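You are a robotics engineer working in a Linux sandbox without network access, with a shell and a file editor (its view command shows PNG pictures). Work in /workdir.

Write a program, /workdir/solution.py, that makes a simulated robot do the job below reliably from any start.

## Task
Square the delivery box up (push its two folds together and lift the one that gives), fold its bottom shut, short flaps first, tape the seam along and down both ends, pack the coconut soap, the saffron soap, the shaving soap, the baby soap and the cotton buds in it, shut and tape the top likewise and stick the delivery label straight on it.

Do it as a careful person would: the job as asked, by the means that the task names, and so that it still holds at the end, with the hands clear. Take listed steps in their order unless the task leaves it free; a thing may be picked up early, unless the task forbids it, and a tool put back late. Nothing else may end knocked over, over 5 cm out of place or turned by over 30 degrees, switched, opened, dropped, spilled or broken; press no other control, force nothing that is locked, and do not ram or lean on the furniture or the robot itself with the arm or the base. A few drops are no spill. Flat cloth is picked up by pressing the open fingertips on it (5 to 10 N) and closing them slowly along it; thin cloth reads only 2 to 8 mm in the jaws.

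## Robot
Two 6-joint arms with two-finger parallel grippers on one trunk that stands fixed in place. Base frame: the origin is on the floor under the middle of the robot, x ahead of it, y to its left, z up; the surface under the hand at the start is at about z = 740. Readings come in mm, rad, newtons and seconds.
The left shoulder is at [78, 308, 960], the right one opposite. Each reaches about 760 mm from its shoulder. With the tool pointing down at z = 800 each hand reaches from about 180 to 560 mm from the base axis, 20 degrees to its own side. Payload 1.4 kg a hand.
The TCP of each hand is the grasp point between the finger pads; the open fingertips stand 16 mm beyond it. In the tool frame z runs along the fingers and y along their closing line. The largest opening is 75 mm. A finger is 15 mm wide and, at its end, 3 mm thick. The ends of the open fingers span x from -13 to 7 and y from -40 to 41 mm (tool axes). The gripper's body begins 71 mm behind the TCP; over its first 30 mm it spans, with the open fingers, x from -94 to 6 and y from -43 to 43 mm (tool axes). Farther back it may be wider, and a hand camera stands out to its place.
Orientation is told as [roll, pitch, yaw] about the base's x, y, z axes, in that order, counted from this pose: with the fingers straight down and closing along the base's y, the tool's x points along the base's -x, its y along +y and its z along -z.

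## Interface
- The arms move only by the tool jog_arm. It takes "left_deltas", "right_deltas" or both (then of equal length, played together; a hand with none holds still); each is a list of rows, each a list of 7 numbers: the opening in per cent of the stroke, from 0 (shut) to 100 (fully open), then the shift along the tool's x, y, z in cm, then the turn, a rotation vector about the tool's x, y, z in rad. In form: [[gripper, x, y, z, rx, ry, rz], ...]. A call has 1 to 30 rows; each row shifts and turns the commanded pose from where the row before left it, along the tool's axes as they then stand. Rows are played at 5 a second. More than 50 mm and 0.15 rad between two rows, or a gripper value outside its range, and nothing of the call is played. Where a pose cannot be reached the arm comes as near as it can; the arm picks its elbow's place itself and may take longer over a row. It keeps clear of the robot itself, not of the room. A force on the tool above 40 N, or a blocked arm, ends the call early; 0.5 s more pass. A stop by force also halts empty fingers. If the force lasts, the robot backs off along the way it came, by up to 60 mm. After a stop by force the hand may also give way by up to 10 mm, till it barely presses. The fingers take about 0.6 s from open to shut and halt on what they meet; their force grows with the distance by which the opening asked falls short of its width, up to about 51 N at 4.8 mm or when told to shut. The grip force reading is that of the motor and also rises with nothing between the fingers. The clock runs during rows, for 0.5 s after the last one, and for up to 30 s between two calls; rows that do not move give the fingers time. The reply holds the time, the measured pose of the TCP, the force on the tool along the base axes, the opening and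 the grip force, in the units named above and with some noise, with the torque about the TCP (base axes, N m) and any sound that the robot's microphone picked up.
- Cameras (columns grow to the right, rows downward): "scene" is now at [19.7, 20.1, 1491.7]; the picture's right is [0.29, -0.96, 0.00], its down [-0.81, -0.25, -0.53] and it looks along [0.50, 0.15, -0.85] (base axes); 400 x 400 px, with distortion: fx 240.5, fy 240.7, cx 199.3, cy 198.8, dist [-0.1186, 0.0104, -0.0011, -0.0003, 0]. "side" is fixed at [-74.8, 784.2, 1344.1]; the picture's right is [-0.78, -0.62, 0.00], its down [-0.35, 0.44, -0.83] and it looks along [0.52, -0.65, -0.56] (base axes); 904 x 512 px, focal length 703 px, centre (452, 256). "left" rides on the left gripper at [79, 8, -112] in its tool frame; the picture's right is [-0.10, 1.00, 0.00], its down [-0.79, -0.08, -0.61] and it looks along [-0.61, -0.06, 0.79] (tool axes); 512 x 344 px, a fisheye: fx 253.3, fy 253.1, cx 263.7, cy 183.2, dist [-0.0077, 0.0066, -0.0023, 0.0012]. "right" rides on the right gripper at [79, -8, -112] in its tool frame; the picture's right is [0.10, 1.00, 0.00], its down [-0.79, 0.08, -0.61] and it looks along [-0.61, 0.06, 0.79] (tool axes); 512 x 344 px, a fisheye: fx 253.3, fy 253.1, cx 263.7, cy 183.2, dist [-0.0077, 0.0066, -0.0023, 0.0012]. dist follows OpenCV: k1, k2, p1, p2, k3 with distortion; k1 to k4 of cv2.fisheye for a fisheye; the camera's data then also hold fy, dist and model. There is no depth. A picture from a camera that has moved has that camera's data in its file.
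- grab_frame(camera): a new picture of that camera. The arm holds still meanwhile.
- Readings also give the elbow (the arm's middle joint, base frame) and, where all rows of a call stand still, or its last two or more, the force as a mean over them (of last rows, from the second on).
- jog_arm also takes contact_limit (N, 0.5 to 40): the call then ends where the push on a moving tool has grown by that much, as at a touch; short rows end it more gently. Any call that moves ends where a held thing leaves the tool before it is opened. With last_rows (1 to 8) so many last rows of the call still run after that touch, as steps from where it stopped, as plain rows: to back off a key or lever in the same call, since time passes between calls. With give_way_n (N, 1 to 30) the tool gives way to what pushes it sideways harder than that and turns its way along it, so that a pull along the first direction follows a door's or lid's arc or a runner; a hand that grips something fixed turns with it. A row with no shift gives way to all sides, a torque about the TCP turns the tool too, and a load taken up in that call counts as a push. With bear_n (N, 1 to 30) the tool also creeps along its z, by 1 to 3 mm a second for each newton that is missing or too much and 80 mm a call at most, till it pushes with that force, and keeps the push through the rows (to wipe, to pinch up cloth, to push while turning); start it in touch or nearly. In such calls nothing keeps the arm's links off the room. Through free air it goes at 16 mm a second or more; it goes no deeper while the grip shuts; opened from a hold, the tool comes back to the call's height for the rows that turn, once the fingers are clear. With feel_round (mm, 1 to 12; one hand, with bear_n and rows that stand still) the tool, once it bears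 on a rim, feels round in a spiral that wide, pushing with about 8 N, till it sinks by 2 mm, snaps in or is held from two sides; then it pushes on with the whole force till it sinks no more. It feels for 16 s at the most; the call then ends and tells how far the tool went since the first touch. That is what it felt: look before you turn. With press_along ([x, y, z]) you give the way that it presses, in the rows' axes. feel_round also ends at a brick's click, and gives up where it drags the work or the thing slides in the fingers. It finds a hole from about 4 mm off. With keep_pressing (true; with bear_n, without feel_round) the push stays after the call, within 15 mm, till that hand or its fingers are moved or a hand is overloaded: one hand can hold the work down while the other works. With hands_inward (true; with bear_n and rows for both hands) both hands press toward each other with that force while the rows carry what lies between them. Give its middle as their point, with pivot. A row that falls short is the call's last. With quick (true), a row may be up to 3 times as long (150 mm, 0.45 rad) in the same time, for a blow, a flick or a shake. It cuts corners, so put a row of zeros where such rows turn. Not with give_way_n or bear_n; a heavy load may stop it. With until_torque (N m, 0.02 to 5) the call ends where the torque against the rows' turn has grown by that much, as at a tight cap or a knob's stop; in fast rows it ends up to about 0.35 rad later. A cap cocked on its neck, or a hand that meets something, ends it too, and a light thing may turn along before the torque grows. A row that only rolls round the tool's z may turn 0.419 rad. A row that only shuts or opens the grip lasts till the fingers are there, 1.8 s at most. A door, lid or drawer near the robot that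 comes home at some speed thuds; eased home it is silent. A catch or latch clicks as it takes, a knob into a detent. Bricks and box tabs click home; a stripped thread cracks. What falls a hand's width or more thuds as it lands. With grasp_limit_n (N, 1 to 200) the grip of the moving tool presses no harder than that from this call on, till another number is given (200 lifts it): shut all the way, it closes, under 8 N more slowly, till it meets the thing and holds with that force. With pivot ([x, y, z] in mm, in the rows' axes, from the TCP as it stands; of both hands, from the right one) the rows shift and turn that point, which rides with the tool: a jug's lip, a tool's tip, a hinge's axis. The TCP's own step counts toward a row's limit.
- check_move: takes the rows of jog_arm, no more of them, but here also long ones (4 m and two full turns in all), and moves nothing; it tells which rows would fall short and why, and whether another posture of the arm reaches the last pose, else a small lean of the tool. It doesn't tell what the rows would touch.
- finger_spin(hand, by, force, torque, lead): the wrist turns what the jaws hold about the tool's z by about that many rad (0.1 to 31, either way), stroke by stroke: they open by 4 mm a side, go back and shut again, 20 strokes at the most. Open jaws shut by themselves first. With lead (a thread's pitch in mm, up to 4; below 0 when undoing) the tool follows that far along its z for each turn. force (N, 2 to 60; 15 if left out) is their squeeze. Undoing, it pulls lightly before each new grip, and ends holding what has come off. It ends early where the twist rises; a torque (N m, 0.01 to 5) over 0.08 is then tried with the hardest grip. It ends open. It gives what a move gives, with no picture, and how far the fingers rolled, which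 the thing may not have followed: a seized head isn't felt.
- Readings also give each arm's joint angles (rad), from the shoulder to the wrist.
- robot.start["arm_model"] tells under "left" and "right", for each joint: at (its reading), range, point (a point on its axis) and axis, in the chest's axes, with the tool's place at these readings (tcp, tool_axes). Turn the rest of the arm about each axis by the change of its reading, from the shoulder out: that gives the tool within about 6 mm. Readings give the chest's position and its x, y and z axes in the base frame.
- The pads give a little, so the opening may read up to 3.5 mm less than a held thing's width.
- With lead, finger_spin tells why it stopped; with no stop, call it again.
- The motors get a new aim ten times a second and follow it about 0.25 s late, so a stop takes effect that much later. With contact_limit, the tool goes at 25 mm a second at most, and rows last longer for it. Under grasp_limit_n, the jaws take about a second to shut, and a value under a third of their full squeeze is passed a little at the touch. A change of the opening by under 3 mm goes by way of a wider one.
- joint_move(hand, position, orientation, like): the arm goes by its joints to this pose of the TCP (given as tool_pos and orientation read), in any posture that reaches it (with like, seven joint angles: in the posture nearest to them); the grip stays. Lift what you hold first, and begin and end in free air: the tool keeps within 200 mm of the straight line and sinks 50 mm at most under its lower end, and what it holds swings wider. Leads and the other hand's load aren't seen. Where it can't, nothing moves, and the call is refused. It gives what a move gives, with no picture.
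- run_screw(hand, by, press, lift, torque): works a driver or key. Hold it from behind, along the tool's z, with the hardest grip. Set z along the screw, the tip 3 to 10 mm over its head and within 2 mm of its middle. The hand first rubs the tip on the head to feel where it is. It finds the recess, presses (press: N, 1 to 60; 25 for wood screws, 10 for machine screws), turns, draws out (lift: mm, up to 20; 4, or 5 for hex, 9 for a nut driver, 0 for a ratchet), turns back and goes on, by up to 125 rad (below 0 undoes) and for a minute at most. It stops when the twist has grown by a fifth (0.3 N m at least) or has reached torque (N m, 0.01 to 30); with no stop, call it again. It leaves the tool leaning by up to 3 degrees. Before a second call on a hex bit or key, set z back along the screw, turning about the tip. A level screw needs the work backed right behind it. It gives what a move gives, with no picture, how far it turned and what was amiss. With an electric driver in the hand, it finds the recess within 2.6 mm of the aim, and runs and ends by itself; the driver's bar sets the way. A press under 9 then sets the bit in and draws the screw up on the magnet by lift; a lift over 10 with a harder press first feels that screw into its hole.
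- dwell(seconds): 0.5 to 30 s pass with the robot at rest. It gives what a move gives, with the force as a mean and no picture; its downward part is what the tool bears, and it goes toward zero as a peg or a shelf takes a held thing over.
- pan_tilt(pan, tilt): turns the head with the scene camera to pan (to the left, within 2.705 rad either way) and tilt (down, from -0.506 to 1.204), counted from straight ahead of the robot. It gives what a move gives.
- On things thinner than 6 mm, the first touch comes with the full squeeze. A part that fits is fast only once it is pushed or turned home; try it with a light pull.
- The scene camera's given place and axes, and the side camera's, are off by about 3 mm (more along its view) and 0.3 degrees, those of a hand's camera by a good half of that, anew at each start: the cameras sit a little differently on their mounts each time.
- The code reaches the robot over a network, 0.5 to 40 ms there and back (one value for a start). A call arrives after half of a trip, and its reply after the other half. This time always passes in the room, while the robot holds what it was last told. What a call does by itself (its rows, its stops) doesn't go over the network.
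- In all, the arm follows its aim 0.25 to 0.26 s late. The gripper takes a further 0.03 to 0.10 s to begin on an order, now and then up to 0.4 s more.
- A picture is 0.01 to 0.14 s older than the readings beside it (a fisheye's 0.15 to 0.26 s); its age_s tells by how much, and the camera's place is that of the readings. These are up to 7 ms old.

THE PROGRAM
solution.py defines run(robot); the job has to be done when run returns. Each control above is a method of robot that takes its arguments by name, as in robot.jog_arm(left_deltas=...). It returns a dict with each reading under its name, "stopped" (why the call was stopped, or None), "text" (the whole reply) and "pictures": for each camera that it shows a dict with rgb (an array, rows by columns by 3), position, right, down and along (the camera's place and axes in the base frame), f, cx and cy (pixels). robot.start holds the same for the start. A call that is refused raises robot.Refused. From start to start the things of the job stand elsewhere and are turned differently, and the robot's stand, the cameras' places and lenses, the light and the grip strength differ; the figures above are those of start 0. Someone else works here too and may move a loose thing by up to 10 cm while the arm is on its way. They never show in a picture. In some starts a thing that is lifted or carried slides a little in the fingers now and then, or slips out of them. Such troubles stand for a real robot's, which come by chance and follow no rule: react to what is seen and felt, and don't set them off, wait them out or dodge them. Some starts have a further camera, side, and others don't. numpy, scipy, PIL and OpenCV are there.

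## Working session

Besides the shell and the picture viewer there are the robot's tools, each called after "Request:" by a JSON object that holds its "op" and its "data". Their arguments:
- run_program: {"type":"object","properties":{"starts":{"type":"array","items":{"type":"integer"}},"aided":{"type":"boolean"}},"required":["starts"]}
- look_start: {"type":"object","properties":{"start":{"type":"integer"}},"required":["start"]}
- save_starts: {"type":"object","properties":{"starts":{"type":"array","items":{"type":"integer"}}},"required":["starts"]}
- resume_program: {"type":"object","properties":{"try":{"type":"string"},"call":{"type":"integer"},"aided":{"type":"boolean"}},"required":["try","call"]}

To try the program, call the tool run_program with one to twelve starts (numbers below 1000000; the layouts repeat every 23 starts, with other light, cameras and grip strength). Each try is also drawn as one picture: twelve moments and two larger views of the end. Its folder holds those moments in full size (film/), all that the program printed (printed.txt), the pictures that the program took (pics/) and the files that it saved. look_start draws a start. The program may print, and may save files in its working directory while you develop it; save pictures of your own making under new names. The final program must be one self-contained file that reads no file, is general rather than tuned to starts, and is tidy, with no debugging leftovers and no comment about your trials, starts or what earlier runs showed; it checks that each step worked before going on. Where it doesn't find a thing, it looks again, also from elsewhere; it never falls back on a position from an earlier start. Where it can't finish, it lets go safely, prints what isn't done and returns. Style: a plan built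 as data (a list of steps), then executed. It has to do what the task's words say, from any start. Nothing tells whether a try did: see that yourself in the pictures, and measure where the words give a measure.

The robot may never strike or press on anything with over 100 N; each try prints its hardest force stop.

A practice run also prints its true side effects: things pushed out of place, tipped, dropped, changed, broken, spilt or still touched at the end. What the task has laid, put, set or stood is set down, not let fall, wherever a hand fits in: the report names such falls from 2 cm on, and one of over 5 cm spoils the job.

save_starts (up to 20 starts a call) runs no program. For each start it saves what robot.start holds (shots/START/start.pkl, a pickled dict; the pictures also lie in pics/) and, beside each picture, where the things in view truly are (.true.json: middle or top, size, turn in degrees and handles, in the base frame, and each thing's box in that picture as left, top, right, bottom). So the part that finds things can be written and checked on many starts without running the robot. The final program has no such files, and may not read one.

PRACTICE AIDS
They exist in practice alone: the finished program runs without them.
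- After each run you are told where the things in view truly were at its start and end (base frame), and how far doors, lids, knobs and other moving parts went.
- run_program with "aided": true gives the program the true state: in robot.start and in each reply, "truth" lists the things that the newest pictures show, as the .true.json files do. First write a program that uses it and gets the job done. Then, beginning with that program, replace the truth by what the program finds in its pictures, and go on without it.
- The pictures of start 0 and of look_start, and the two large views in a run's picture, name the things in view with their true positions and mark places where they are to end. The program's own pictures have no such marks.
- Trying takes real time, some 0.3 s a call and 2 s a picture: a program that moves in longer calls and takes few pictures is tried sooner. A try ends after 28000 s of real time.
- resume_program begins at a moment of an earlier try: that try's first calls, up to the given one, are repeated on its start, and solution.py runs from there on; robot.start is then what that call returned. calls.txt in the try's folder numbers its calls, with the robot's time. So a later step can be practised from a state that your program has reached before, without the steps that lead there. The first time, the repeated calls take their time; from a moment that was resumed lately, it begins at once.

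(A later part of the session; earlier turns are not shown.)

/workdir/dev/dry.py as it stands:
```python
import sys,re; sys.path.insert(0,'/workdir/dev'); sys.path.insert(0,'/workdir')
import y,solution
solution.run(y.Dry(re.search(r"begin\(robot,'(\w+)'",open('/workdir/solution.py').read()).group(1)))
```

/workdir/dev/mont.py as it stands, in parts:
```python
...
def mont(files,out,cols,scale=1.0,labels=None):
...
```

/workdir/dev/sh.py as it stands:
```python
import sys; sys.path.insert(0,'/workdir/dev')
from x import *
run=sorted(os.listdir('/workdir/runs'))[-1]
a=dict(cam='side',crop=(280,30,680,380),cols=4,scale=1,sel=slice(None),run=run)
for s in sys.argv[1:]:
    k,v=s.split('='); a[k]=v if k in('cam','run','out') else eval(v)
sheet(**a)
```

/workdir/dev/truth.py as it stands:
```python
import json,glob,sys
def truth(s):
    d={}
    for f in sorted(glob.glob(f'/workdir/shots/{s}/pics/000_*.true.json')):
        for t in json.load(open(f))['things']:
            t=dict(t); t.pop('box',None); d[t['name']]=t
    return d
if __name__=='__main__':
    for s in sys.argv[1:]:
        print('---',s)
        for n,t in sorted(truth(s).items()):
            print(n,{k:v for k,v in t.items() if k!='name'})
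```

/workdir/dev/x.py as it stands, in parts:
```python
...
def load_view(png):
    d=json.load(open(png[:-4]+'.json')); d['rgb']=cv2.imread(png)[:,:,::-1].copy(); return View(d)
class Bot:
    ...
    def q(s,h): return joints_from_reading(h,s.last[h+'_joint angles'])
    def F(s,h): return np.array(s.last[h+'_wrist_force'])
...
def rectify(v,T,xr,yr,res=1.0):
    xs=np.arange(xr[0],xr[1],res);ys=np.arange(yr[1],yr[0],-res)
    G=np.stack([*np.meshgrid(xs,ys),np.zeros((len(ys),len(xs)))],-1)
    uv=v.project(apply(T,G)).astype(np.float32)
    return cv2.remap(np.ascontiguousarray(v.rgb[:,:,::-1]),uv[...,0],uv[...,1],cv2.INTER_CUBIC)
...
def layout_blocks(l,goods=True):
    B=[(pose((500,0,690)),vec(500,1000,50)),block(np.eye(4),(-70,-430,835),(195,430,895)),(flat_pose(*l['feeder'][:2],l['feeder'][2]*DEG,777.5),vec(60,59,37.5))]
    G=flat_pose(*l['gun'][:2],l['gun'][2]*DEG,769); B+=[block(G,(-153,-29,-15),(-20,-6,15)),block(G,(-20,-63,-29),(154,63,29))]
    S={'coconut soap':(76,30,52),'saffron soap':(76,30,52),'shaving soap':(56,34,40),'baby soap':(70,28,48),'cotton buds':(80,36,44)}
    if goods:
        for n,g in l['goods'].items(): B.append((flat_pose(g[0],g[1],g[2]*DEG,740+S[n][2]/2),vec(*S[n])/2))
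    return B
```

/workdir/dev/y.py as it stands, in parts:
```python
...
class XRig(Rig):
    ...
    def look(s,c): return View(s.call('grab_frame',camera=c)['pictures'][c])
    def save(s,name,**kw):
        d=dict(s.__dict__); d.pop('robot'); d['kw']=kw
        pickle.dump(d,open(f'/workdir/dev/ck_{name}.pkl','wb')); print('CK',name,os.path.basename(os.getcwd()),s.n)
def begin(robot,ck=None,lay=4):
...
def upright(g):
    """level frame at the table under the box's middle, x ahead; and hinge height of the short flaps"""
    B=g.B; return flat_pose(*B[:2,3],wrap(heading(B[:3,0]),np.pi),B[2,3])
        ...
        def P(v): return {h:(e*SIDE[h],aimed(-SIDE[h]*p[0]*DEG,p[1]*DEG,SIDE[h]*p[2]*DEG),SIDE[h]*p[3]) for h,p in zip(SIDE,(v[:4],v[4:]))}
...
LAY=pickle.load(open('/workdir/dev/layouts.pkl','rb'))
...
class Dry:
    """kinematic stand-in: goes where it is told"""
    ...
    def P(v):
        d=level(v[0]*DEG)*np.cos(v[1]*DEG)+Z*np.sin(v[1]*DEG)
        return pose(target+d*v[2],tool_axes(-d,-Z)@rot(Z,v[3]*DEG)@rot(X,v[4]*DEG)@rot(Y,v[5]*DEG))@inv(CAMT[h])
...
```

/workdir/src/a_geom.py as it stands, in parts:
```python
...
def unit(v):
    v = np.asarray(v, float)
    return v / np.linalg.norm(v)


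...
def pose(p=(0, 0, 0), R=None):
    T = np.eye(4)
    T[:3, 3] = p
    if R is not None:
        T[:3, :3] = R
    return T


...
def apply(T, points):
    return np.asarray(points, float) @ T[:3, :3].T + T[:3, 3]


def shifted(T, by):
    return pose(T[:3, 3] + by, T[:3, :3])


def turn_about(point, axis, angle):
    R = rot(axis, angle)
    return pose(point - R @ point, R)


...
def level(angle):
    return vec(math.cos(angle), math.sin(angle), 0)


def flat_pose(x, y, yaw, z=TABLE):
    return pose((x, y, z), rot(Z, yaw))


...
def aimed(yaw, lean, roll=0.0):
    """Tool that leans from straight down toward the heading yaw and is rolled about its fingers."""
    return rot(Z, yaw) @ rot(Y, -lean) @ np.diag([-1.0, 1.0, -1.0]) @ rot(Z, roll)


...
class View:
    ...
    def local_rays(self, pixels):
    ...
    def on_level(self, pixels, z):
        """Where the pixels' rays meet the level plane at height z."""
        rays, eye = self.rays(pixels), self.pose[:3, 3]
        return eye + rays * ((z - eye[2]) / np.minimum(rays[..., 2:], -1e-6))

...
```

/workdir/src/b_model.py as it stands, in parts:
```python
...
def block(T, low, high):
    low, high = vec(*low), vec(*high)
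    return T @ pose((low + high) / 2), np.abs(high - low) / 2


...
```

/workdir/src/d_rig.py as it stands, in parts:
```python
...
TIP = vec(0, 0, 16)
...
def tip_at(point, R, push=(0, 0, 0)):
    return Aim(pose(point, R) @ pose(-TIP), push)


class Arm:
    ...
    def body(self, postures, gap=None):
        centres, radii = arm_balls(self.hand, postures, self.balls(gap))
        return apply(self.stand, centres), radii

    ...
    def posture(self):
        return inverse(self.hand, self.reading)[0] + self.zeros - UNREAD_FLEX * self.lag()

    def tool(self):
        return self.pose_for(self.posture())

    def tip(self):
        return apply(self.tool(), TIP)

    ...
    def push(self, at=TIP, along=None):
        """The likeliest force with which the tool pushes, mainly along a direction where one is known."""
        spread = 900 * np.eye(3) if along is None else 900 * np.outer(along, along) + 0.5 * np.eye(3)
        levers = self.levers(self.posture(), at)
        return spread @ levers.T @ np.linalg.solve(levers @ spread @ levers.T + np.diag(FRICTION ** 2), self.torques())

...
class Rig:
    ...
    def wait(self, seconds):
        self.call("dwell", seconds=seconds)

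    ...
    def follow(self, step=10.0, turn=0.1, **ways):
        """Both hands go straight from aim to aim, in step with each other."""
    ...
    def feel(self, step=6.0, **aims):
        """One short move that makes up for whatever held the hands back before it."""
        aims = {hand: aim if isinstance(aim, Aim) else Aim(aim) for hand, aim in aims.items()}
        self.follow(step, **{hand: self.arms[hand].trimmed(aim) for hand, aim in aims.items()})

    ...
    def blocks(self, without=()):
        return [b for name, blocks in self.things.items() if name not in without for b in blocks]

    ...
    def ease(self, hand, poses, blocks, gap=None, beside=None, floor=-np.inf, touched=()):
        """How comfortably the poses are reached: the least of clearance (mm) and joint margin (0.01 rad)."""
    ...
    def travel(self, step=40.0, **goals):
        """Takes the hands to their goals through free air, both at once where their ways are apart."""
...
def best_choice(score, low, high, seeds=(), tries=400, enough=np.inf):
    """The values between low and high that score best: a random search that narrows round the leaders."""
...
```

View /workdir/view/a.jpg

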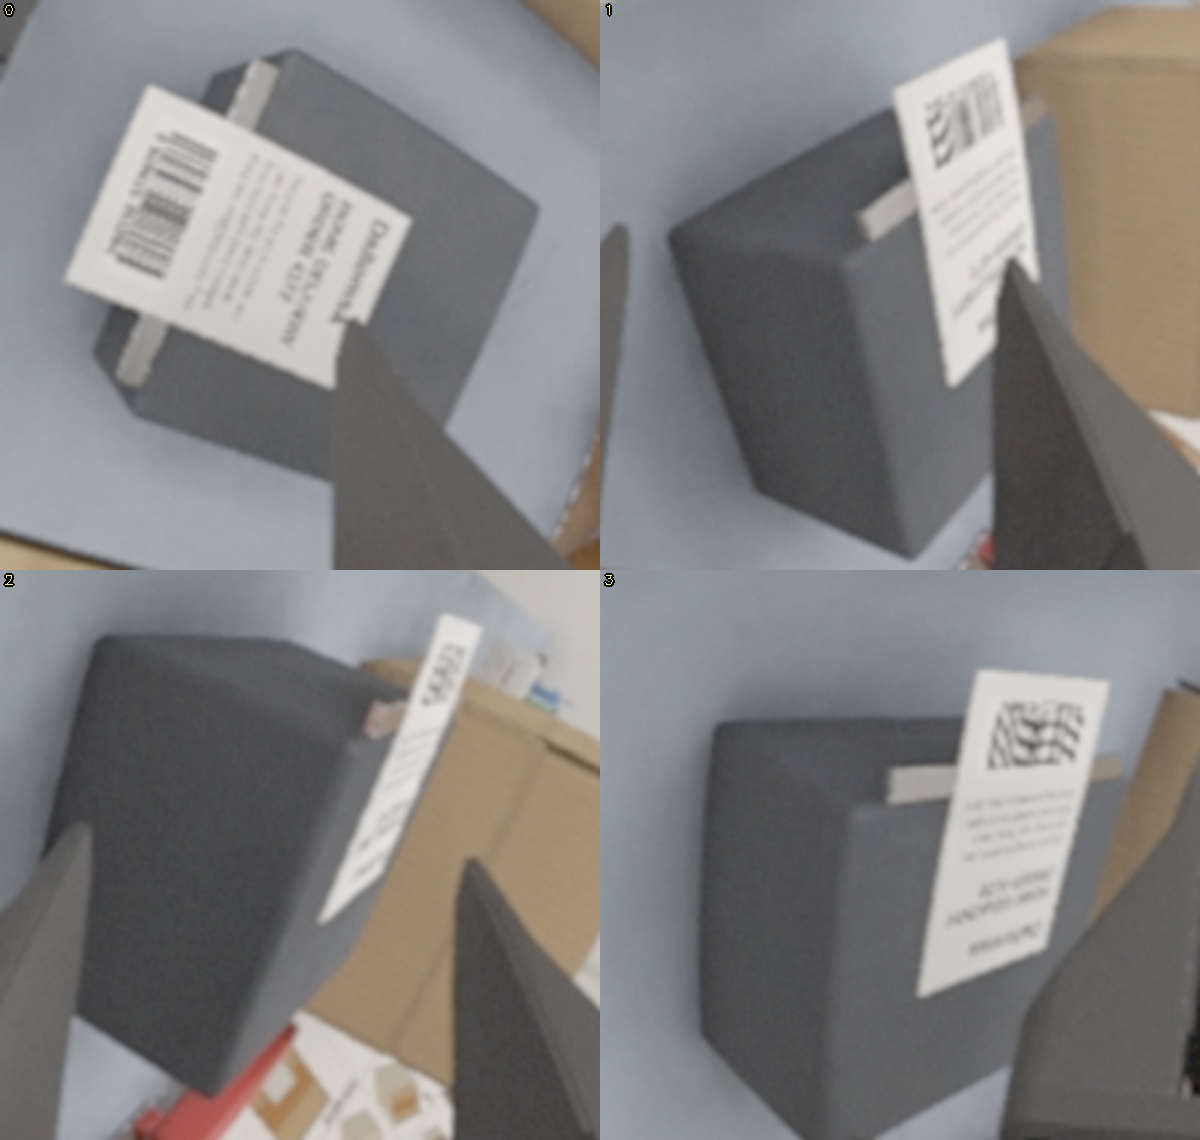

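```bash
cd /workdir && cat > /tmp/t.py <<'E'
import sys; sys.path.insert(0,'/workdir/dev')
from y import *
def cam(f,c,P,o):
    v=load_view(f'runs/{f}.png'); px=lambda p:(np.array(p,float)-o+.5)/3-.5+c; r=v.local_rays(px(P)); 
    ok,rv,t=cv2.solvePnP(np.array([(-45,29,0),(45,29,0),(45,-29,0),(-45,-29,0.)]),r[:,:2]/r[:,2:],np.eye(3),None,flags=cv2.SOLVEPNP_IPPE)
    v.pose=inv(pose(t.ravel(),rot(rv.ravel(),1))); return v,px
v,px=cam('048_start4/pics/309_right',(210,50),[(150,85),(412,218),(333,388),(65,277)],(0,0))
print(v.on_level(px([(232,125),(254,135),(295,50),(540,208),(135,413),(257,60),(120,380)]),0).round(),v.on_level(px([(212,75),(93,352)]),-75).round())
v,px=cam('048_start4/pics/311_right',(190,70),[(1003,38),(1040,290),(950,387),(893,90)],(600,0))
print(v.on_level(px([(862,215),(872,240),(845,263),(912,558)]),0).round(),v.on_level(px([(668,238),(757,490)]),-75).round())
v,px=cam('052_start4/pics/309_right',(60,90),[(1110,682),(1045,947),(918,997),(978,670)],(600,570))
print(v.on_level(px([(890,770),(890,803),(852,808),(830,1135)]),0).round(),v.on_level(px([(715,725),(700,1030)]),-75).round())
E
python3 /tmp/t.py
```

```text
[[-19.  28.   0.]
 [-12.  29.   0.]
 [-12.  57.   0.]
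 [ 90.  56.   0.]
 [-11. -58.   0.]
 [-21.  49.   0.]
 [-19. -50.   0.]] [[-13.  54. -75.]
 [-12. -61. -75.]]
[[-21. -50.   0.]
 [-13. -48.   0.]
 [-12. -59.   0.]
 [ 90. -62.   0.]] [[-10. -58. -75.]
 [ 95. -60. -75.]]
[[-21. -51.  -0.]
 [-13. -49.  -0.]
 [-13. -60.   0.]
 [ 81. -59.   0.]] [[-12. -57. -75.]
 [ 92. -59. -75.]]
```

```bash
cd /workdir && cat >> dev/y.py <<'E'
def feeder_blocks(L): return [block(L,(-12,-60,-75),(97,60,0)),block(L,(-21,-50,-6),(-12,50,0))]
def labelG(p,roll): return pose((-37,-np.clip(p[0]/60,-1,1)*22,0),rot(Y,p[2]*DEG)@aimed(p[0]*DEG,p[1]*DEG,roll*DEG))@pose((0,0,-9))
def plan_label(g,L,tries=300):
    fixed=g.blocks(['box','stuff']); st=feeder_blocks(L); res=[]
    for h in SIDE:
      for roll in (90,-90):
        def score(p,fl):
            T=L@labelG(p,roll); s=min(30*abs(T[2,1])-5,g.ease(h,[T],fixed,16,None,fl))
            return s if s<=fl else min(s,3*g.ease(h,[T],st,16))
        s,v=best_choice(score,(-140,20,-30),(140,85,70),tries=tries); res.append((round(s),h,roll,v.round()))
    return sorted(res,key=lambda r:-r[0])
E
cat > /tmp/t.py <<'E'
import sys; sys.path.insert(0,'/workdir/dev')
from y import *
g=begin(Dry('back'),'back')
for k in (5,2,4,7,9,10,11,12,21,0,8):
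    l=LAY[k]; Fd=flat_pose(*l['feeder'][:2],(l['feeder'][2]+90)*DEG,777.5); L=Fd@pose((-38,0,37.5))
    print(k,np.round(l['feeder']),*[f'{s} {h[0]}{r} {v}' for s,h,r,v in plan_label(g,L)])
E
python3 /tmp/t.py
```

```text
5 [ 257. -144.  -89.] -5 l90 [-83.  25.  70.] -6 l-90 [-100.   20.   21.] -6 r90 [ 1. 20. 61.] -6 r-90 [ 0. 21. 63.]
2 [ 301. -285.  -90.] 11 l-90 [-75.  35.   7.] 10 r90 [76. 31.  4.] 7 l90 [-96.  33.  45.] 6 r-90 [-0. 23. 50.]
4 [ 351. -135.  -90.] 19 l90 [-99.  68.  34.] 13 l-90 [-63.  47.  18.] 13 r-90 [-64.  46.  17.] 9 r90 [-132.   45.  -20.]
7 [ 342. -307.  -72.] 18 r-90 [98. 51. -2.] 13 r90 [72. 41. 10.] 10 l90 [-91.  43.  44.] 0 l-90 [-132.   71.  -29.]
9 [ 347. -322. -114.] 25 l90 [-87.  85.  -1.] 19 r90 [-93.  59. -18.] 16 r-90 [-65.  66.  22.] 15 l-90 [-63.  54.  17.]
10 [ 346. -264. -101.] 23 l90 [-99.  82.  18.] 13 l-90 [-57.  54.  23.] 13 r-90 [-57.  54.  23.] 12 r90 [-118.   45.  -18.]
11 [ 351. -285.  -90.] 19 l90 [-99.  69.  33.] 13 l-90 [-63.  47.  18.] 13 r-90 [-67.  44.  15.] 9 r90 [-132.   45.  -20.]
12 [ 351. -185.  -90.] 18 l90 [-95.  60.  31.] 13 l-90 [-63.  47.  18.] 13 r-90 [-64.  46.  17.] 9 r90 [-132.   45.  -20.]
21 [ 373. -191.  -99.] 24 l90 [-94.  76.  12.] 15 l-90 [-62.  55.  19.] 14 r90 [60. 51. 20.] 14 r-90 [-59.  59.  22.]
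0 [ 398. -125.  -88.] 22 l90 [-94.  68.  13.] 16 l-90 [-63.  54.  16.] 15 r-90 [70. 85. 34.] 13 r90 [ 8. 36. -5.]
8 [ 401. -335.  -90.] 25 l90 [-96.  85.   9.] 16 l-90 [-63.  54.  14.] 16 r-90 [-63.  54.  14.] 15 r90 [70. 44.  5.]
```

```bash
cd /workdir && cat > solution.py <<'E'
import sys; sys.path.insert(0,'/workdir/dev')
from y import *
def run(robot):
    g=begin(robot,'back'); F=upright(g)
    L=flat_pose(313,-135,0,815); D=F@pose((0,-36,52.4))
    h='right'; G=pose((-39,-28,0),aimed(70*DEG,38*DEG,90*DEG))@pose((0,0,-4)); o='left'; a=g.arms[h]
    def see(*c):
        g.truth={}
        for k in (h,)+c: g.look(k)
        print(g.n,a.gap,a.tip().round(1),a.push().round(1),{k:v for k,v in g.truth.get('delivery label',{}).items() if k not in('name','box','size')})
    up=np.sign(G[2,1]); P=lambda gap:L@G@pose((0,up*gap/2,0))
    a.opening=36; g.travel(**{h:shifted(P(36),-25*level(70*DEG))}); g.follow(6,**{h:P(36)}); g.feel(**{h:P(36)}); see()
    for gap in (20,10,0):
        a.opening=gap; g.follow(4,**{h:P(gap)}); 
        if gap<20: see()
    for z,st in ((10,3),(30,4),(70,6),(150,10)):
        g.follow(st,**{h:shifted(L@G,vec(0,0,z))}); see()
    g.follow(**{h:pose((330,-150,960),aimed(70*DEG,65*DEG,90*DEG))}); see('scene'); g.save('label',h=h,G=G,D=D)
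E
python3 dev/dry.py 2>&1 | tail -2
```

```text
258 0.0 [ 276.5 -156.1  955.5] [ 0.  0. -0.] {}
261 0.0 [ 335.  -136.4  953.2] [ 0.  0. -0.] {}
```

Request:
{"op": "resume_program", "data": {"try": "048_start4", "call": 241, "aided": true}}

```text
start 4: the program ran to its end; ended at 412 s after 20 calls; force stops 0; side effects: order label is still touched; picture: runs/053_start4/film.png
truly, at the start (base frame, mm): delivery box middle [410.0, 200.0, 742.0], turned -90.0 degrees; coconut soap middle [316.0, 441.0, 766.0], turned 145.0 degrees; delivery box inside top [365.0, 200.0, 813.0], turned -90.0 degrees; saffron soap middle [543.0, 493.0, 766.0], turned 148.0 degrees; shaving soap middle [514.0, 339.0, 760.0], turned 90.0 degrees; baby soap middle [582.0, 207.0, 764.0], turned 98.0 degrees; cotton buds middle [578.0, 395.0, 762.0], turned -89.0 degrees; delivery label middle [313.0, -135.0, 815.0], turned -90.0 degrees; delivery box back bottom flap middle [324.0, 60.0, 751.0], turned to 0.0 degrees (shut 90.0, open 0.0); label feeder middle [351.0, -135.0, 777.0], turned -90.0 degrees; delivery box back wall middle [410.0, 60.0, 751.0], turned to 178.0 degrees (shut 90.0, open 0.0); delivery box front bottom flap middle [324.0, 200.0, 742.0], turned to 0.0 degrees (shut 90.0, open 0.0); delivery box left bottom flap middle [328.0, 230.0, 748.0], turned to 0.0 degrees (shut 90.0, open 0.0); delivery box back top flap middle [496.0, 60.0, 751.0], turned to 0.0 degrees (shut 90.0, open 0.0); delivery box left wall middle [410.0, 230.0, 748.0], turned to 2.0 degrees (shut 90.0, open 0.0); display hook middle [352.0, 542.0, 751.0], turned -87.0 degrees
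truly, at the end (base frame, mm): delivery box middle [391.0, 58.0, 861.0], turned -12.0 degrees; coconut soap middle [316.0, 441.0, 766.0], turned 145.0 degrees; delivery box inside top [406.0, 128.0, 906.0], turned -12.0 degrees; saffron soap middle [543.0, 493.0, 766.0], turned 148.0 degrees; shaving soap middle [514.0, 339.0, 760.0], turned 90.0 degrees; baby soap middle [582.0, 207.0, 764.0], turned 98.0 degrees; cotton buds middle [578.0, 395.0, 762.0], turned -89.0 degrees; delivery label middle [365.0, -122.0, 940.0], turned -79.0 degrees; label feeder middle [351.0, -135.0, 777.0], turned -90.0 degrees; delivery box front bottom flap middle [398.0, 93.0, 912.0], turned to 90.1 degrees (shut 90.0, open 0.0); delivery box front top flap middle [391.0, 59.0, 775.0], turned to 1.2 degrees (shut 90.0, open 0.0); delivery box left bottom flap middle [343.0, 141.0, 908.0], turned to 89.8 degrees (shut 90.0, open 0.0); delivery box right bottom flap middle [472.0, 114.0, 908.0], turned to 89.8 degrees (shut 90.0, open 0.0); display hook middle [352.0, 542.0, 751.0], turned -87.0 degrees; delivery box left wall middle [308.0, 150.0, 861.0], turned to 88.7 degrees (shut 90.0, open 0.0); display hook middle [352.0, 603.0, 751.0], turned -92.0 degrees
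truly, parts that move: delivery box back bottom flap turns from 90 (shut) to 0 (open) degrees: 0 at the start, 0 to 0 on the way, 0 at the end; delivery box back wall turns from 90 (shut) to 0 (open) degrees: 178 at the start, 178 to 178 on the way, 178 at the end; delivery box front bottom flap turns from 90 (shut) to 0 (open) degrees: 0 at the start, 0 to 90.1 on the way, 90.1 at the end; delivery box left bottom flap turns from 90 (shut) to 0 (open) degrees: 0 at the start, 0 to 89.8 on the way, 89.8 at the end; delivery box back top flap turns from 90 (shut) to 0 (open) degrees: 0 at the start, 0 to 0 on the way, 0 at the end; delivery box left wall turns from 90 (shut) to 0 (open) degrees: 2 at the start, 2 to 88.7 on the way, 88.7 at the end; delivery box front top flap turns from 90 (shut) to 0 (open) degrees: 1.2 at the start, 1.2 to 1.2 on the way, 1.2 at the end; delivery box left top flap turns from 90 (shut) to 0 (open) degrees: 0 at the start, 0 to 0 on the way, 0 at the end
245 35.9 [ 277.3 -143.5  815.2] [0.7 0.1 0.1] {'centre': [313.0, -135.0, 817.0], 'yaw': -90.0, 'tilt': 0, 'foot_top_z': [815.0, 818.0]}
248 9.9 [ 275.  -149.8  812. ] [ 0.8  1.1 -2.4] {'centre': [313.0, -134.0, 820.0], 'yaw': -90.0, 'tilt': 0, 'foot_top_z': [814.0, 826.0]}
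250 2.6 [ 276.7 -148.1  817.8] [ 1.3  3.3 -7.1] {'centre': [313.0, -134.0, 824.0], 'yaw': -90.0, 'tilt': 0, 'foot_top_z': [815.0, 832.0]}
252 0.4 [ 279.3 -149.2  822.5] [-0.9 -2.5 -1.2] {'centre': [314.0, -135.0, 827.0], 'yaw': -90.0, 'tilt': 0, 'foot_top_z': [815.0, 839.0]}
254 0.4 [ 270.8 -154.9  834.5] [-0.1 -1.8  1.2] {'centre': [305.0, -140.0, 833.0], 'yaw': -86.0, 'tilt': 17, 'foot_top_z': [815.0, 851.0]}
256 0.4 [ 272.2 -156.3  873.2] [-0.2 -1.4  1.2] {'centre': [302.0, -149.0, 852.0], 'yaw': -69.0, 'tilt': 55, 'foot_top_z': [815.0, 889.0]}
258 0.4 [ 274.3 -154.7  954.7] [-0.2 -1.4  1.1] {'centre': [304.0, -150.0, 932.0], 'yaw': -69.0, 'tilt': 56, 'foot_top_z': [893.0, 971.0]}
261 0.2 [ 334.1 -136.5  955. ] [ 0.9  1.9 -0.2] {'centre': [365.0, -122.0, 940.0], 'yaw': -79.0, 'tilt': 32, 'foot_top_z': [915.0, 964.0]}
CK label 053_start4 261
```

```bash
cd /workdir && python3 dev/sh.py cam=right 'crop=(80,20,430,300)' cols=4 scale=1 'sel=slice(-8,None)'
```

```text
(no output)
```

View /workdir/view/a.jpg

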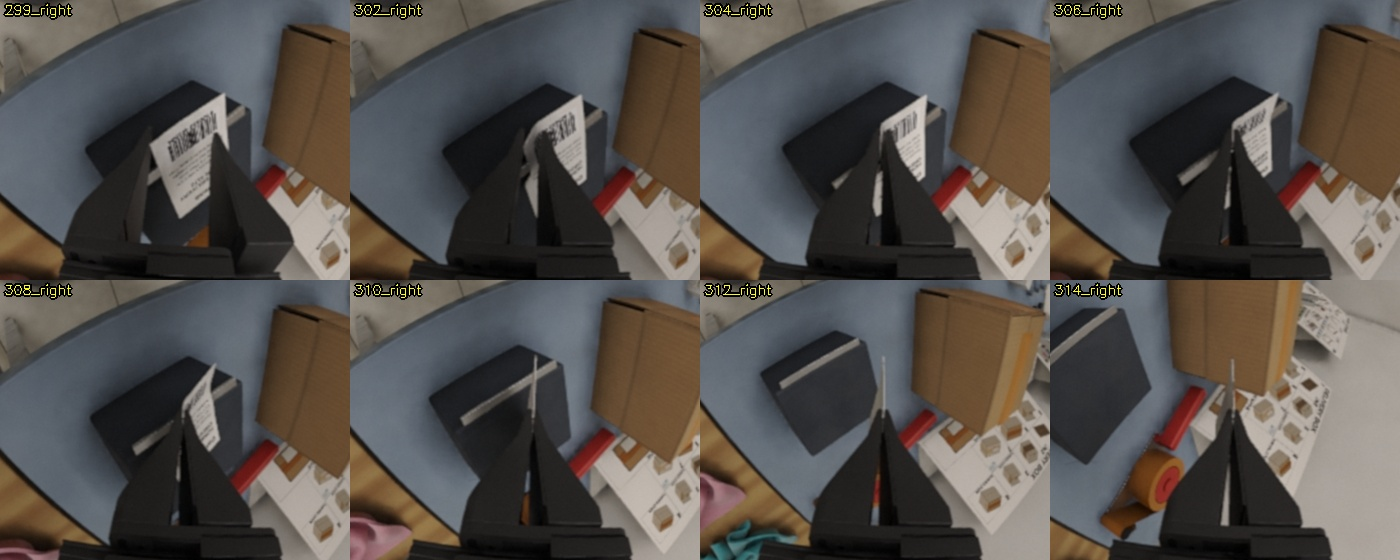

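```bash
cd /workdir && cat > solution.py <<'E'
import sys; sys.path.insert(0,'/workdir/dev')
from y import *
def run(robot):
    g=begin(robot,'label'); F=upright(g); h='right'; a=g.arms[h]; D=F@pose((0,-36,52.4))
    def see(*c):
        g.truth={}
        for k in (h,)+c: g.look(k)
        t=g.truth.get('delivery label')
        print(g.n,a.gap,apply(inv(D),a.tip()).round(1),a.push().round(1),t and (apply(inv(D),t['centre']).round(),t['yaw']+102,t['tilt'],t['foot_top_z']),g.truth.get('delivery box',{}).get('centre'))
    T=a.tool(); n=T[:3,1]*np.sign(T[2,1]); w=unit(np.cross(n,np.cross(level(101*DEG),Z))); w*=np.sign(w[1]); c=vec(365,-122,940); c-=n*((c-T[:3,3])@n)
    G=inv(pose(c,np.column_stack([np.cross(w,n),w,n])))@T; print(G.round(2))
    P0=D@G; tp=apply(P0,TIP); P=lambda z,t=25:shifted(turn_about(tp,unit(np.cross(Z,P0[:3,2])),t*DEG)@P0,Z*z)
    g.follow(right=shifted(T,Z*60)); g.follow(right=P(60)); g.feel(right=P(30)); see('side'); g.feel(right=P(14)); see(); g.feel(right=P(5)); see('side'); g.save('laid',D=D,P=P(5))
    a.opening=12; g.follow(right=P(11)); g.wait(1); see()
    g.follow(3,right=shifted(P(11),-P0[:3,2]*15)); see(); g.follow(3,right=shifted(P(11),-P0[:3,2]*40)); see('side')
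    g.follow(right=shifted(P(50),-P0[:3,2]*40)); see('side')
E
python3 dev/dry.py 2>&1 | tail -14
```

```text
[[ -0.88   0.     0.48 -41.11]
 [  0.48  -0.     0.88 -26.74]
 [ -0.     1.     0.     0.  ]
 [  0.     0.     0.     1.  ]]
266 0.0 [-33.5 -12.7  30. ] [ 0.  0. -0.] None None
268 0.0 [-33.5 -12.7  14. ] [ 0.  0. -0.] None None
271 0.0 [-33.5 -12.7   5. ] [ 0.  0. -0.] None None
274 12.0 [-33.5 -12.7  11. ] [ 0.  0. -0.] None None
276 12.0 [-40.6 -25.9  11. ] [ 0.  0. -0.] None None
279 12.0 [-52.6 -47.8  11. ] [ 0.  0. -0.] None None
282 12.0 [-52.6 -47.8  50. ] [ 0.  0. -0.] None None
```

Request:
{"op": "resume_program", "data": {"try": "053_start4", "call": 261, "aided": true}}

```text
start 4: the program ran to its end; ended at 431 s after 21 calls; force stops 0; side effects: order label is still touched; picture: runs/054_start4/film.png
truly, at the start (base frame, mm): delivery box middle [410.0, 200.0, 742.0], turned -90.0 degrees; coconut soap middle [316.0, 441.0, 766.0], turned 145.0 degrees; delivery box inside top [365.0, 200.0, 813.0], turned -90.0 degrees; saffron soap middle [543.0, 493.0, 766.0], turned 148.0 degrees; shaving soap middle [514.0, 339.0, 760.0], turned 90.0 degrees; baby soap middle [582.0, 207.0, 764.0], turned 98.0 degrees; cotton buds middle [578.0, 395.0, 762.0], turned -89.0 degrees; delivery label middle [313.0, -135.0, 815.0], turned -90.0 degrees; delivery box back bottom flap middle [324.0, 60.0, 751.0], turned to 0.0 degrees (shut 90.0, open 0.0); label feeder middle [351.0, -135.0, 777.0], turned -90.0 degrees; delivery box back wall middle [410.0, 60.0, 751.0], turned to 178.0 degrees (shut 90.0, open 0.0); delivery box front bottom flap middle [324.0, 200.0, 742.0], turned to 0.0 degrees (shut 90.0, open 0.0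); delivery box left bottom flap middle [328.0, 230.0, 748.0], turned to 0.0 degrees (shut 90.0, open 0.0); delivery box back top flap middle [496.0, 60.0, 751.0], turned to 0.0 degrees (shut 90.0, open 0.0); delivery box left wall middle [410.0, 230.0, 748.0], turned to 2.0 degrees (shut 90.0, open 0.0); display hook middle [352.0, 542.0, 751.0], turned -87.0 degrees
truly, at the end (base frame, mm): delivery box middle [344.0, 28.0, 861.0], turned -14.0 degrees; coconut soap middle [316.0, 441.0, 766.0], turned 145.0 degrees; delivery box inside top [362.0, 98.0, 906.0], turned -14.0 degrees; saffron soap middle [543.0, 493.0, 766.0], turned 148.0 degrees; shaving soap middle [514.0, 339.0, 760.0], turned 90.0 degrees; baby soap middle [582.0, 207.0, 764.0], turned 98.0 degrees; cotton buds middle [578.0, 395.0, 762.0], turned -89.0 degrees; delivery label middle [364.0, 58.0, 941.0], turned -107.0 degrees; delivery box front bottom flap middle [353.0, 63.0, 912.0], turned to 90.1 degrees (shut 90.0, open 0.0); delivery box left bottom flap middle [299.0, 113.0, 908.0], turned to 89.8 degrees (shut 90.0, open 0.0); delivery box back bottom flap middle [374.0, 132.0, 912.0], turned to 90.1 degrees (shut 90.0, open 0.0); delivery box right bottom flap middle [428.0, 81.0, 908.0], turned to 89.8 degrees (shut 90.0, open 0.0); delivery box left wall middle [265.0, 123.0, 861.0], turned to 88.7 degrees (shut 90.0, open 0.0); delivery box back wall middle [383.0, 166.0, 861.0], turned to 91.3 degrees (shut 90.0, open 0.0); delivery box right wall middle [462.0, 72.0, 861.0], turned to 88.7 degrees (shut 90.0, open 0.0); delivery box front top flap middle [344.0, 29.0, 775.0], turned to 1.0 degrees (shut 90.0, open 0.0)
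truly, parts that move: delivery box back bottom flap turns from 90 (shut) to 0 (open) degrees: 0 at the start, 0 to 90.1 on the way, 90.1 at the end; delivery box back wall turns from 90 (shut) to 0 (open) degrees: 178 at the start, 91.3 to 178 on the way, 91.3 at the end; delivery box front bottom flap turns from 90 (shut) to 0 (open) degrees: 0 at the start, 0 to 90.1 on the way, 90.1 at the end; delivery box left bottom flap turns from 90 (shut) to 0 (open) degrees: 0 at the start, 0 to 89.8 on the way, 89.8 at the end; delivery box back top flap turns from 90 (shut) to 0 (open) degrees: 0 at the start, 0 to 0 on the way, 0 at the end; delivery box left wall turns from 90 (shut) to 0 (open) degrees: 2 at the start, 2 to 88.7 on the way, 88.7 at the end; delivery box front top flap turns from 90 (shut) to 0 (open) degrees: 1.2 at the start, 1 to 1.2 on the way, 1 at the end; delivery box left top flap turns from 90 (shut) to 0 (open) degrees: 0 at the start, 0 to 0 on the way, 0 at the end
[[ -0.88  -0.     0.48 -42.46]
 [  0.48   0.     0.88 -27.48]
 [ -0.     1.    -0.     0.  ]
 [  0.     0.     0.     1.  ]]
266 0.4 [-34.6 -10.9  33.9] [ 1.1  2.3 -1.1] (array([ 1., -2., 22.]), 1.0, 27, [914.0, 955.0]) [391.0, 58.0, 861.0]
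268 0.4 [-35.5 -13.6  14.1] [ 1.3  3.  -1.2] (array([ 1., -2., 12.]), -2.0, 11, [914.0, 936.0]) [391.0, 58.0, 861.0]
271 0.4 [-35.4 -13.3   5.9] [ 1.3  3.3 -1.5] (array([ 1., -2.,  8.]), -4.0, 0, [914.0, 927.0]) [391.0, 59.0, 861.0]
CK laid 054_start4 271
274 12.3 [-37.3 -14.5   7.9] [-0.2  0.1 -0.3] (array([-1., -5.,  7.]), -3.0, 1, [914.0, 926.0]) [389.0, 56.0, 861.0]
276 12.3 [-44.  -26.6  10.3] [-0.3  0.2  0.1] (array([ -8., -16.,   8.]), -2.0, 4, [914.0, 927.0]) [379.0, 46.0, 861.0]
279 12.3 [-56.2 -47.2  10.5] [-1.1 -1.4  1.2] (array([-21., -36.,   8.]), -1.0, 3, [914.0, 928.0]) [364.0, 30.0, 861.0]
282 12.3 [-56.9 -51.1  45.8] [ 0.6  2.1 -0.6] (array([-26., -41.,  28.]), -5.0, 45, [914.0, 968.0]) [344.0, 28.0, 861.0]
```

```bash
cd /workdir && python3 dev/sh.py cam=right 'crop=(80,20,430,300)' cols=4 scale=1 'sel=slice(-7,None)'
```

```text
(no output)
```

View /workdir/view/a.jpg

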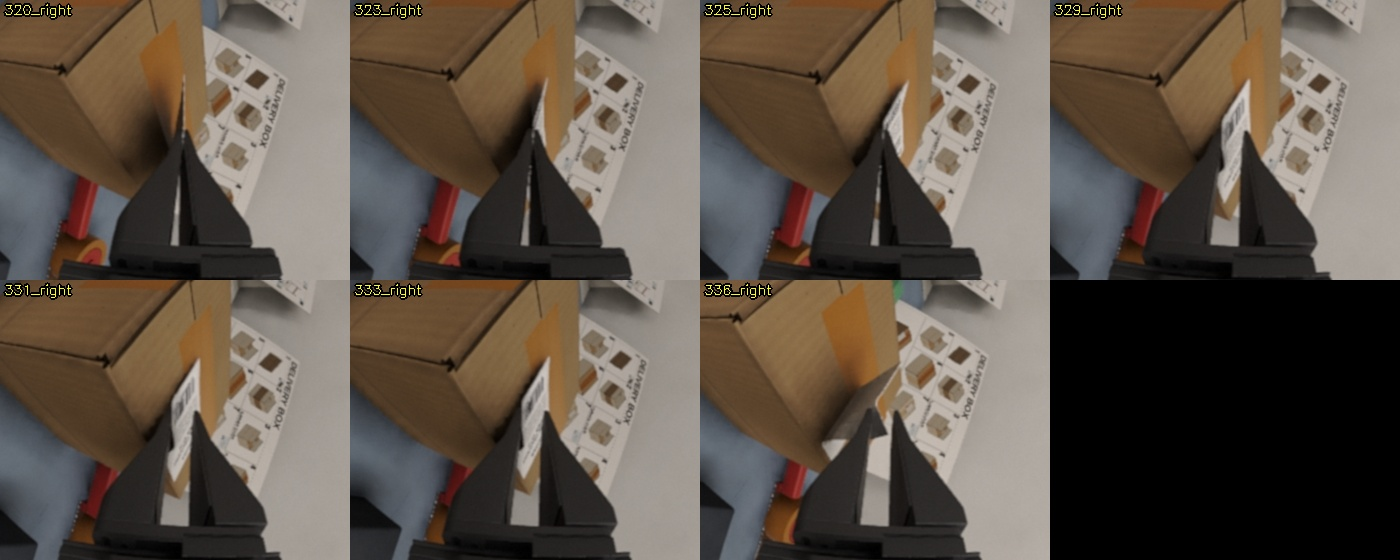

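```bash
cd /workdir && cat > solution.py <<'E'
import sys; sys.path.insert(0,'/workdir/dev')
from y import *
def run(robot):
    g=begin(robot,'laid'); F=upright(g); h='right'; a=g.arms[h]; l=g.arms['left']; D=g.kw['D']; P=g.kw['P']
    def see(*c):
        g.truth={}
        for k in (h,)+c: g.look(k)
        t=g.truth.get('delivery label')
        print(g.n,a.gap,apply(inv(D),a.tip()).round(1),a.push().round(1),'L',apply(inv(D),l.tip()).round(1),l.push().round(1),t and (apply(inv(D),t['centre']).round(),t['yaw']+102,t['tilt'],t['foot_top_z']),g.truth.get('delivery box',{}).get('centre'))
    bes=a.body(a.posture(),12); fixed=g.blocks(['box'])
    H=lambda p,x=8,y=14,z=0,f=0:tip_at(apply(D,(x,y,z+7*np.sin(p[1]*DEG))),D[:3,:3]@aimed(p[0]*DEG,p[1]*DEG),-Z*f)
    s,v=best_choice(lambda p,fl:g.ease('left',[H(p),H(p,z=30)],fixed,45,bes,fl),(-110,20),(-70,55),tries=60); print(s,v)
    l.opening=45; g.travel(left=H(v,z=30)); g.follow(5,left=[H(v),H(v,f=12)]); g.wait(1); see()
    d=-unit(P[:3,2]*(1,1,0))
    a.opening=12; P=shifted(P,Z*5); g.follow(right=P); see()
    for k in (4,8,12,18,26,40): g.feel(right=shifted(P,d*k),left=H(v,f=12)); print(k,a.push().round(1),l.push().round(1))
    see()
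    g.follow(right=shifted(P,d*60+Z*40)); see()
    g.follow(5,left=[H(v,z=15)]); see()
    g.follow(5,left=[H(v,-15,-18,15),H(v,-15,-18),H(v,-15,-18,f=12),H(v,-15,-18,25)]); see()
    g.save('stuck',D=D,v=v)
E
python3 dev/dry.py 2>&1 | tail -14
```

```text
17.676805936837305 [-96.28  34.76]
275 0.0 [-32.2 -13.6   1.8] [ 0.  0. -0.] L [ -3.6  31.  -31.4] [ 0. -0. -0.] None None
277 12.0 [-34.8 -13.4  10. ] [ 0.  0. -0.] L [ -3.6  31.  -31.4] [ 0. -0. -0.] None None
4 [ 0.  0. -0.] [ 0. -0. -0.]
8 [ 0.  0. -0.] [ 0. -0. -0.]
12 [ 0.  0. -0.] [ 0. -0. -0.]
18 [ 0.  0. -0.] [ 0. -0. -0.]
26 [ 0.  0. -0.] [ 0. -0. -0.]
40 [ 0.  0. -0.] [ 0. -0. -0.]
284 12.0 [-53.9 -48.6  10. ] [ 0.  0. -0.] L [ -3.6  31.  -31.4] [ 0. -0. -0.] None None
286 12.0 [-63.5 -66.1  50. ] [ 0.  0. -0.] L [ -3.6  31.  -31.4] [ 0. -0. -0.] None None
288 12.0 [-63.5 -66.1  50. ] [ 0.  0. -0.] L [ 8. 14. 19.] [ 0. -0. -0.] None None
290 12.0 [-63.5 -66.1  50. ] [ 0.  0. -0.] L [-15. -18.  29.] [ 0. -0. -0.] None None
```

Request:
{"op": "resume_program", "data": {"try": "054_start4", "call": 271, "aided": true}}

```text
start 4: the program ran to its end; ended at 446 s after 19 calls; force stops 0; side effects: none; picture: runs/055_start4/film.png
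truly, at the start (base frame, mm): delivery box middle [410.0, 200.0, 742.0], turned -90.0 degrees; coconut soap middle [316.0, 441.0, 766.0], turned 145.0 degrees; delivery box inside top [365.0, 200.0, 813.0], turned -90.0 degrees; saffron soap middle [543.0, 493.0, 766.0], turned 148.0 degrees; shaving soap middle [514.0, 339.0, 760.0], turned 90.0 degrees; baby soap middle [582.0, 207.0, 764.0], turned 98.0 degrees; cotton buds middle [578.0, 395.0, 762.0], turned -89.0 degrees; delivery label middle [313.0, -135.0, 815.0], turned -90.0 degrees; delivery box back bottom flap middle [324.0, 60.0, 751.0], turned to 0.0 degrees (shut 90.0, open 0.0); label feeder middle [351.0, -135.0, 777.0], turned -90.0 degrees; delivery box back wall middle [410.0, 60.0, 751.0], turned to 178.0 degrees (shut 90.0, open 0.0); delivery box front bottom flap middle [324.0, 200.0, 742.0], turned to 0.0 degrees (shut 90.0, open 0.0); delivery box left bottom flap middle [328.0, 230.0, 748.0], turned to 0.0 degrees (shut 90.0, open 0.0); delivery box back top flap middle [496.0, 60.0, 751.0], turned to 0.0 degrees (shut 90.0, open 0.0); delivery box left wall middle [410.0, 230.0, 748.0], turned to 2.0 degrees (shut 90.0, open 0.0); display hook middle [352.0, 542.0, 751.0], turned -87.0 degrees
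truly, at the end (base frame, mm): delivery box middle [390.0, 58.0, 861.0], turned -13.0 degrees; coconut soap middle [316.0, 441.0, 766.0], turned 145.0 degrees; delivery box inside top [406.0, 128.0, 906.0], turned -13.0 degrees; saffron soap middle [543.0, 493.0, 766.0], turned 148.0 degrees; shaving soap middle [514.0, 339.0, 760.0], turned 90.0 degrees; baby soap middle [582.0, 207.0, 764.0], turned 98.0 degrees; cotton buds middle [578.0, 395.0, 762.0], turned -89.0 degrees; delivery label middle [398.0, 91.0, 915.0], turned -106.0 degrees; delivery box front bottom flap middle [398.0, 93.0, 912.0], turned to 90.2 degrees (shut 90.0, open 0.0); delivery box left bottom flap middle [343.0, 142.0, 908.0], turned to 89.8 degrees (shut 90.0, open 0.0); delivery box back bottom flap middle [417.0, 163.0, 912.0], turned to 90.0 degrees (shut 90.0, open 0.0); delivery box right bottom flap middle [473.0, 114.0, 908.0], turned to 89.8 degrees (shut 90.0, open 0.0); delivery box left wall middle [309.0, 151.0, 861.0], turned to 88.7 degrees (shut 90.0, open 0.0); delivery box back wall middle [425.0, 198.0, 861.0], turned to 91.3 degrees (shut 90.0, open 0.0); delivery box right wall middle [507.0, 106.0, 861.0], turned to 88.7 degrees (shut 90.0, open 0.0); delivery box front top flap middle [391.0, 59.0, 775.0], turned to 1.3 degrees (shut 90.0, open 0.0)
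truly, parts that move: delivery box back bottom flap turns from 90 (shut) to 0 (open) degrees: 0 at the start, 0 to 90.1 on the way, 90 at the end; delivery box back wall turns from 90 (shut) to 0 (open) degrees: 178 at the start, 91.3 to 178 on the way, 91.3 at the end; delivery box front bottom flap turns from 90 (shut) to 0 (open) degrees: 0 at the start, 0 to 90.2 on the way, 90.2 at the end; delivery box left bottom flap turns from 90 (shut) to 0 (open) degrees: 0 at the start, 0 to 89.8 on the way, 89.8 at the end; delivery box back top flap turns from 90 (shut) to 0 (open) degrees: 0 at the start, 0 to 0 on the way, 0 at the end; delivery box left wall turns from 90 (shut) to 0 (open) degrees: 2 at the start, 2 to 88.7 on the way, 88.7 at the end; delivery box front top flap turns from 90 (shut) to 0 (open) degrees: 1.2 at the start, 0.9 to 1.3 on the way, 1.3 at the end; delivery box right bottom flap turns from 90 (shut) to 0 (open) degrees: 89.8 at the start, 89.8 to 89.8 on the way, 89.8 at the end
19.104484131265473 [-91.78  55.  ]
275 0.4 [-35.3 -13.2   5.7] [ 1.1  2.9 -1.3] L [11.6 20.2  7.4] [ -0.7  -1.8 -13.2] (array([ 1., -2.,  7.]), -4.0, 0, [914.0, 927.0]) [391.0, 59.0, 861.0]
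277 12.5 [-37.3 -14.1   8.4] [ 0.2  0.6 -0.5] L [10.7 20.   7.3] [ -0.5  -1.9 -13.2] (array([-0., -2.,  5.]), -4.0, 0, [914.0, 923.0]) [391.0, 58.0, 861.0]
4 [-0.   0.2 -0.3] [ -0.7  -2.2 -13.8]
8 [-0.1  0.  -0.1] [ -0.7  -1.8 -13.4]
12 [-0.2 -0.5  0.4] [ -0.7  -1.8 -13.5]
18 [-0.  -0.2  0.5] [ -0.6  -1.4 -13.2]
26 [-0.4 -1.2  1. ] [ -0.4  -1.2 -13.1]
40 [0.2 0.  0.2] [ -0.4  -1.1 -13.1]
284 12.5 [-53.7 -50.3   8.5] [0.2 0.  0.2] L [ 7.1 13.2  6.9] [ -0.4  -1.1 -13.1] (array([-0., -2.,  2.]), -4.0, 0, [914.0, 916.0]) [391.0, 58.0, 861.0]
286 12.5 [-65.4 -67.8  47.3] [ 0.3  1.  -0.7] L [ 7.  13.1  6.8] [ -0.4  -1.  -13. ] (array([-0., -2.,  2.]), -4.0, 0, [914.0, 916.0]) [391.0, 58.0, 861.0]
288 12.5 [-66.  -67.4  47. ] [-0.   0.5 -0.5] L [ 6.4 15.7 14.6] [0.2 1.1 1.2] (array([-0., -2.,  2.]), -4.0, 0, [914.0, 916.0]) [391.0, 58.0, 861.0]
290 12.5 [-65.9 -67.3  47.3] [-0.   0.4 -0.4] L [-16.5 -14.9  26.7] [0.1 0.1 0.5] (array([-0., -2.,  2.]), -4.0, 0, [914.0, 916.0]) [390.0, 58.0, 861.0]
CK stuck 055_start4 290
```

```bash
cd /workdir && python3 dev/sh.py cam=right 'crop=(80,20,430,300)' cols=3 scale=1.2 'sel=slice(-6,None)'
```

```text
(no output)
```

View /workdir/view/a.jpg

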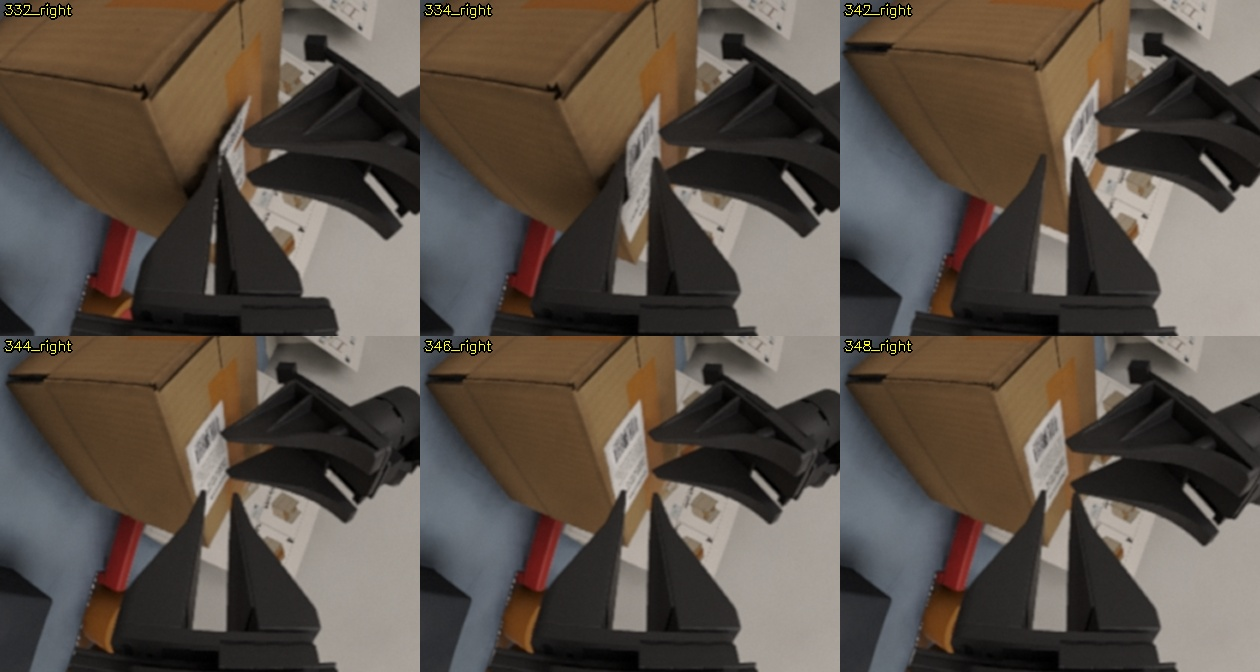

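```bash
cd /workdir && cat > /tmp/t.py <<'E'
import sys; sys.path.insert(0,'/workdir/dev')
from y import *
ims=[]
for k in range(24):
    v=load_view(f'shots/{k}/pics/000_scene.png'); T=pose((0,0,740),rot(Z,-np.pi/2)); xr,yr=(-620,460),(100,900); res=4
    im=rectify(v,T,xr,yr,res); l=LAY[k%23]
    def px(p): q=apply(inv(T),p); return np.c_[(q[:,0]-xr[0])/res,(yr[1]-q[:,1])/res].round().astype(np.int32)
    for B,h in layout_blocks(l)[2:]+[(flat_pose(*l['box'][:2],l['box'][2]*DEG),vec(170,122,1))]:
        cv2.polylines(im,[px(apply(B,np.array([(1,1,0),(1,-1,0),(-1,-1,0),(-1,1,0)])*h))],True,(0,255,255))
    for p in ((400,60,0),(480,150,0)): cv2.circle(im,tuple(map(int,px([p])[0])),2,(0,0,255),-1)
    ims.append(im)
mont(ims,'view/a.jpg',6)
from truth import truth
print([truth(k)['delivery box']['foot_top_z'][0] for k in range(26)])
E
python3 /tmp/t.py
```

```text
Traceback (most recent call last):
  File "/tmp/t.py", line 14, in <module>
    print([truth(k)['delivery box']['foot_top_z'][0] for k in range(26)])
           ~~~~~~~~^^^^^^^^^^^^^^^^
KeyError: 'delivery box'
```

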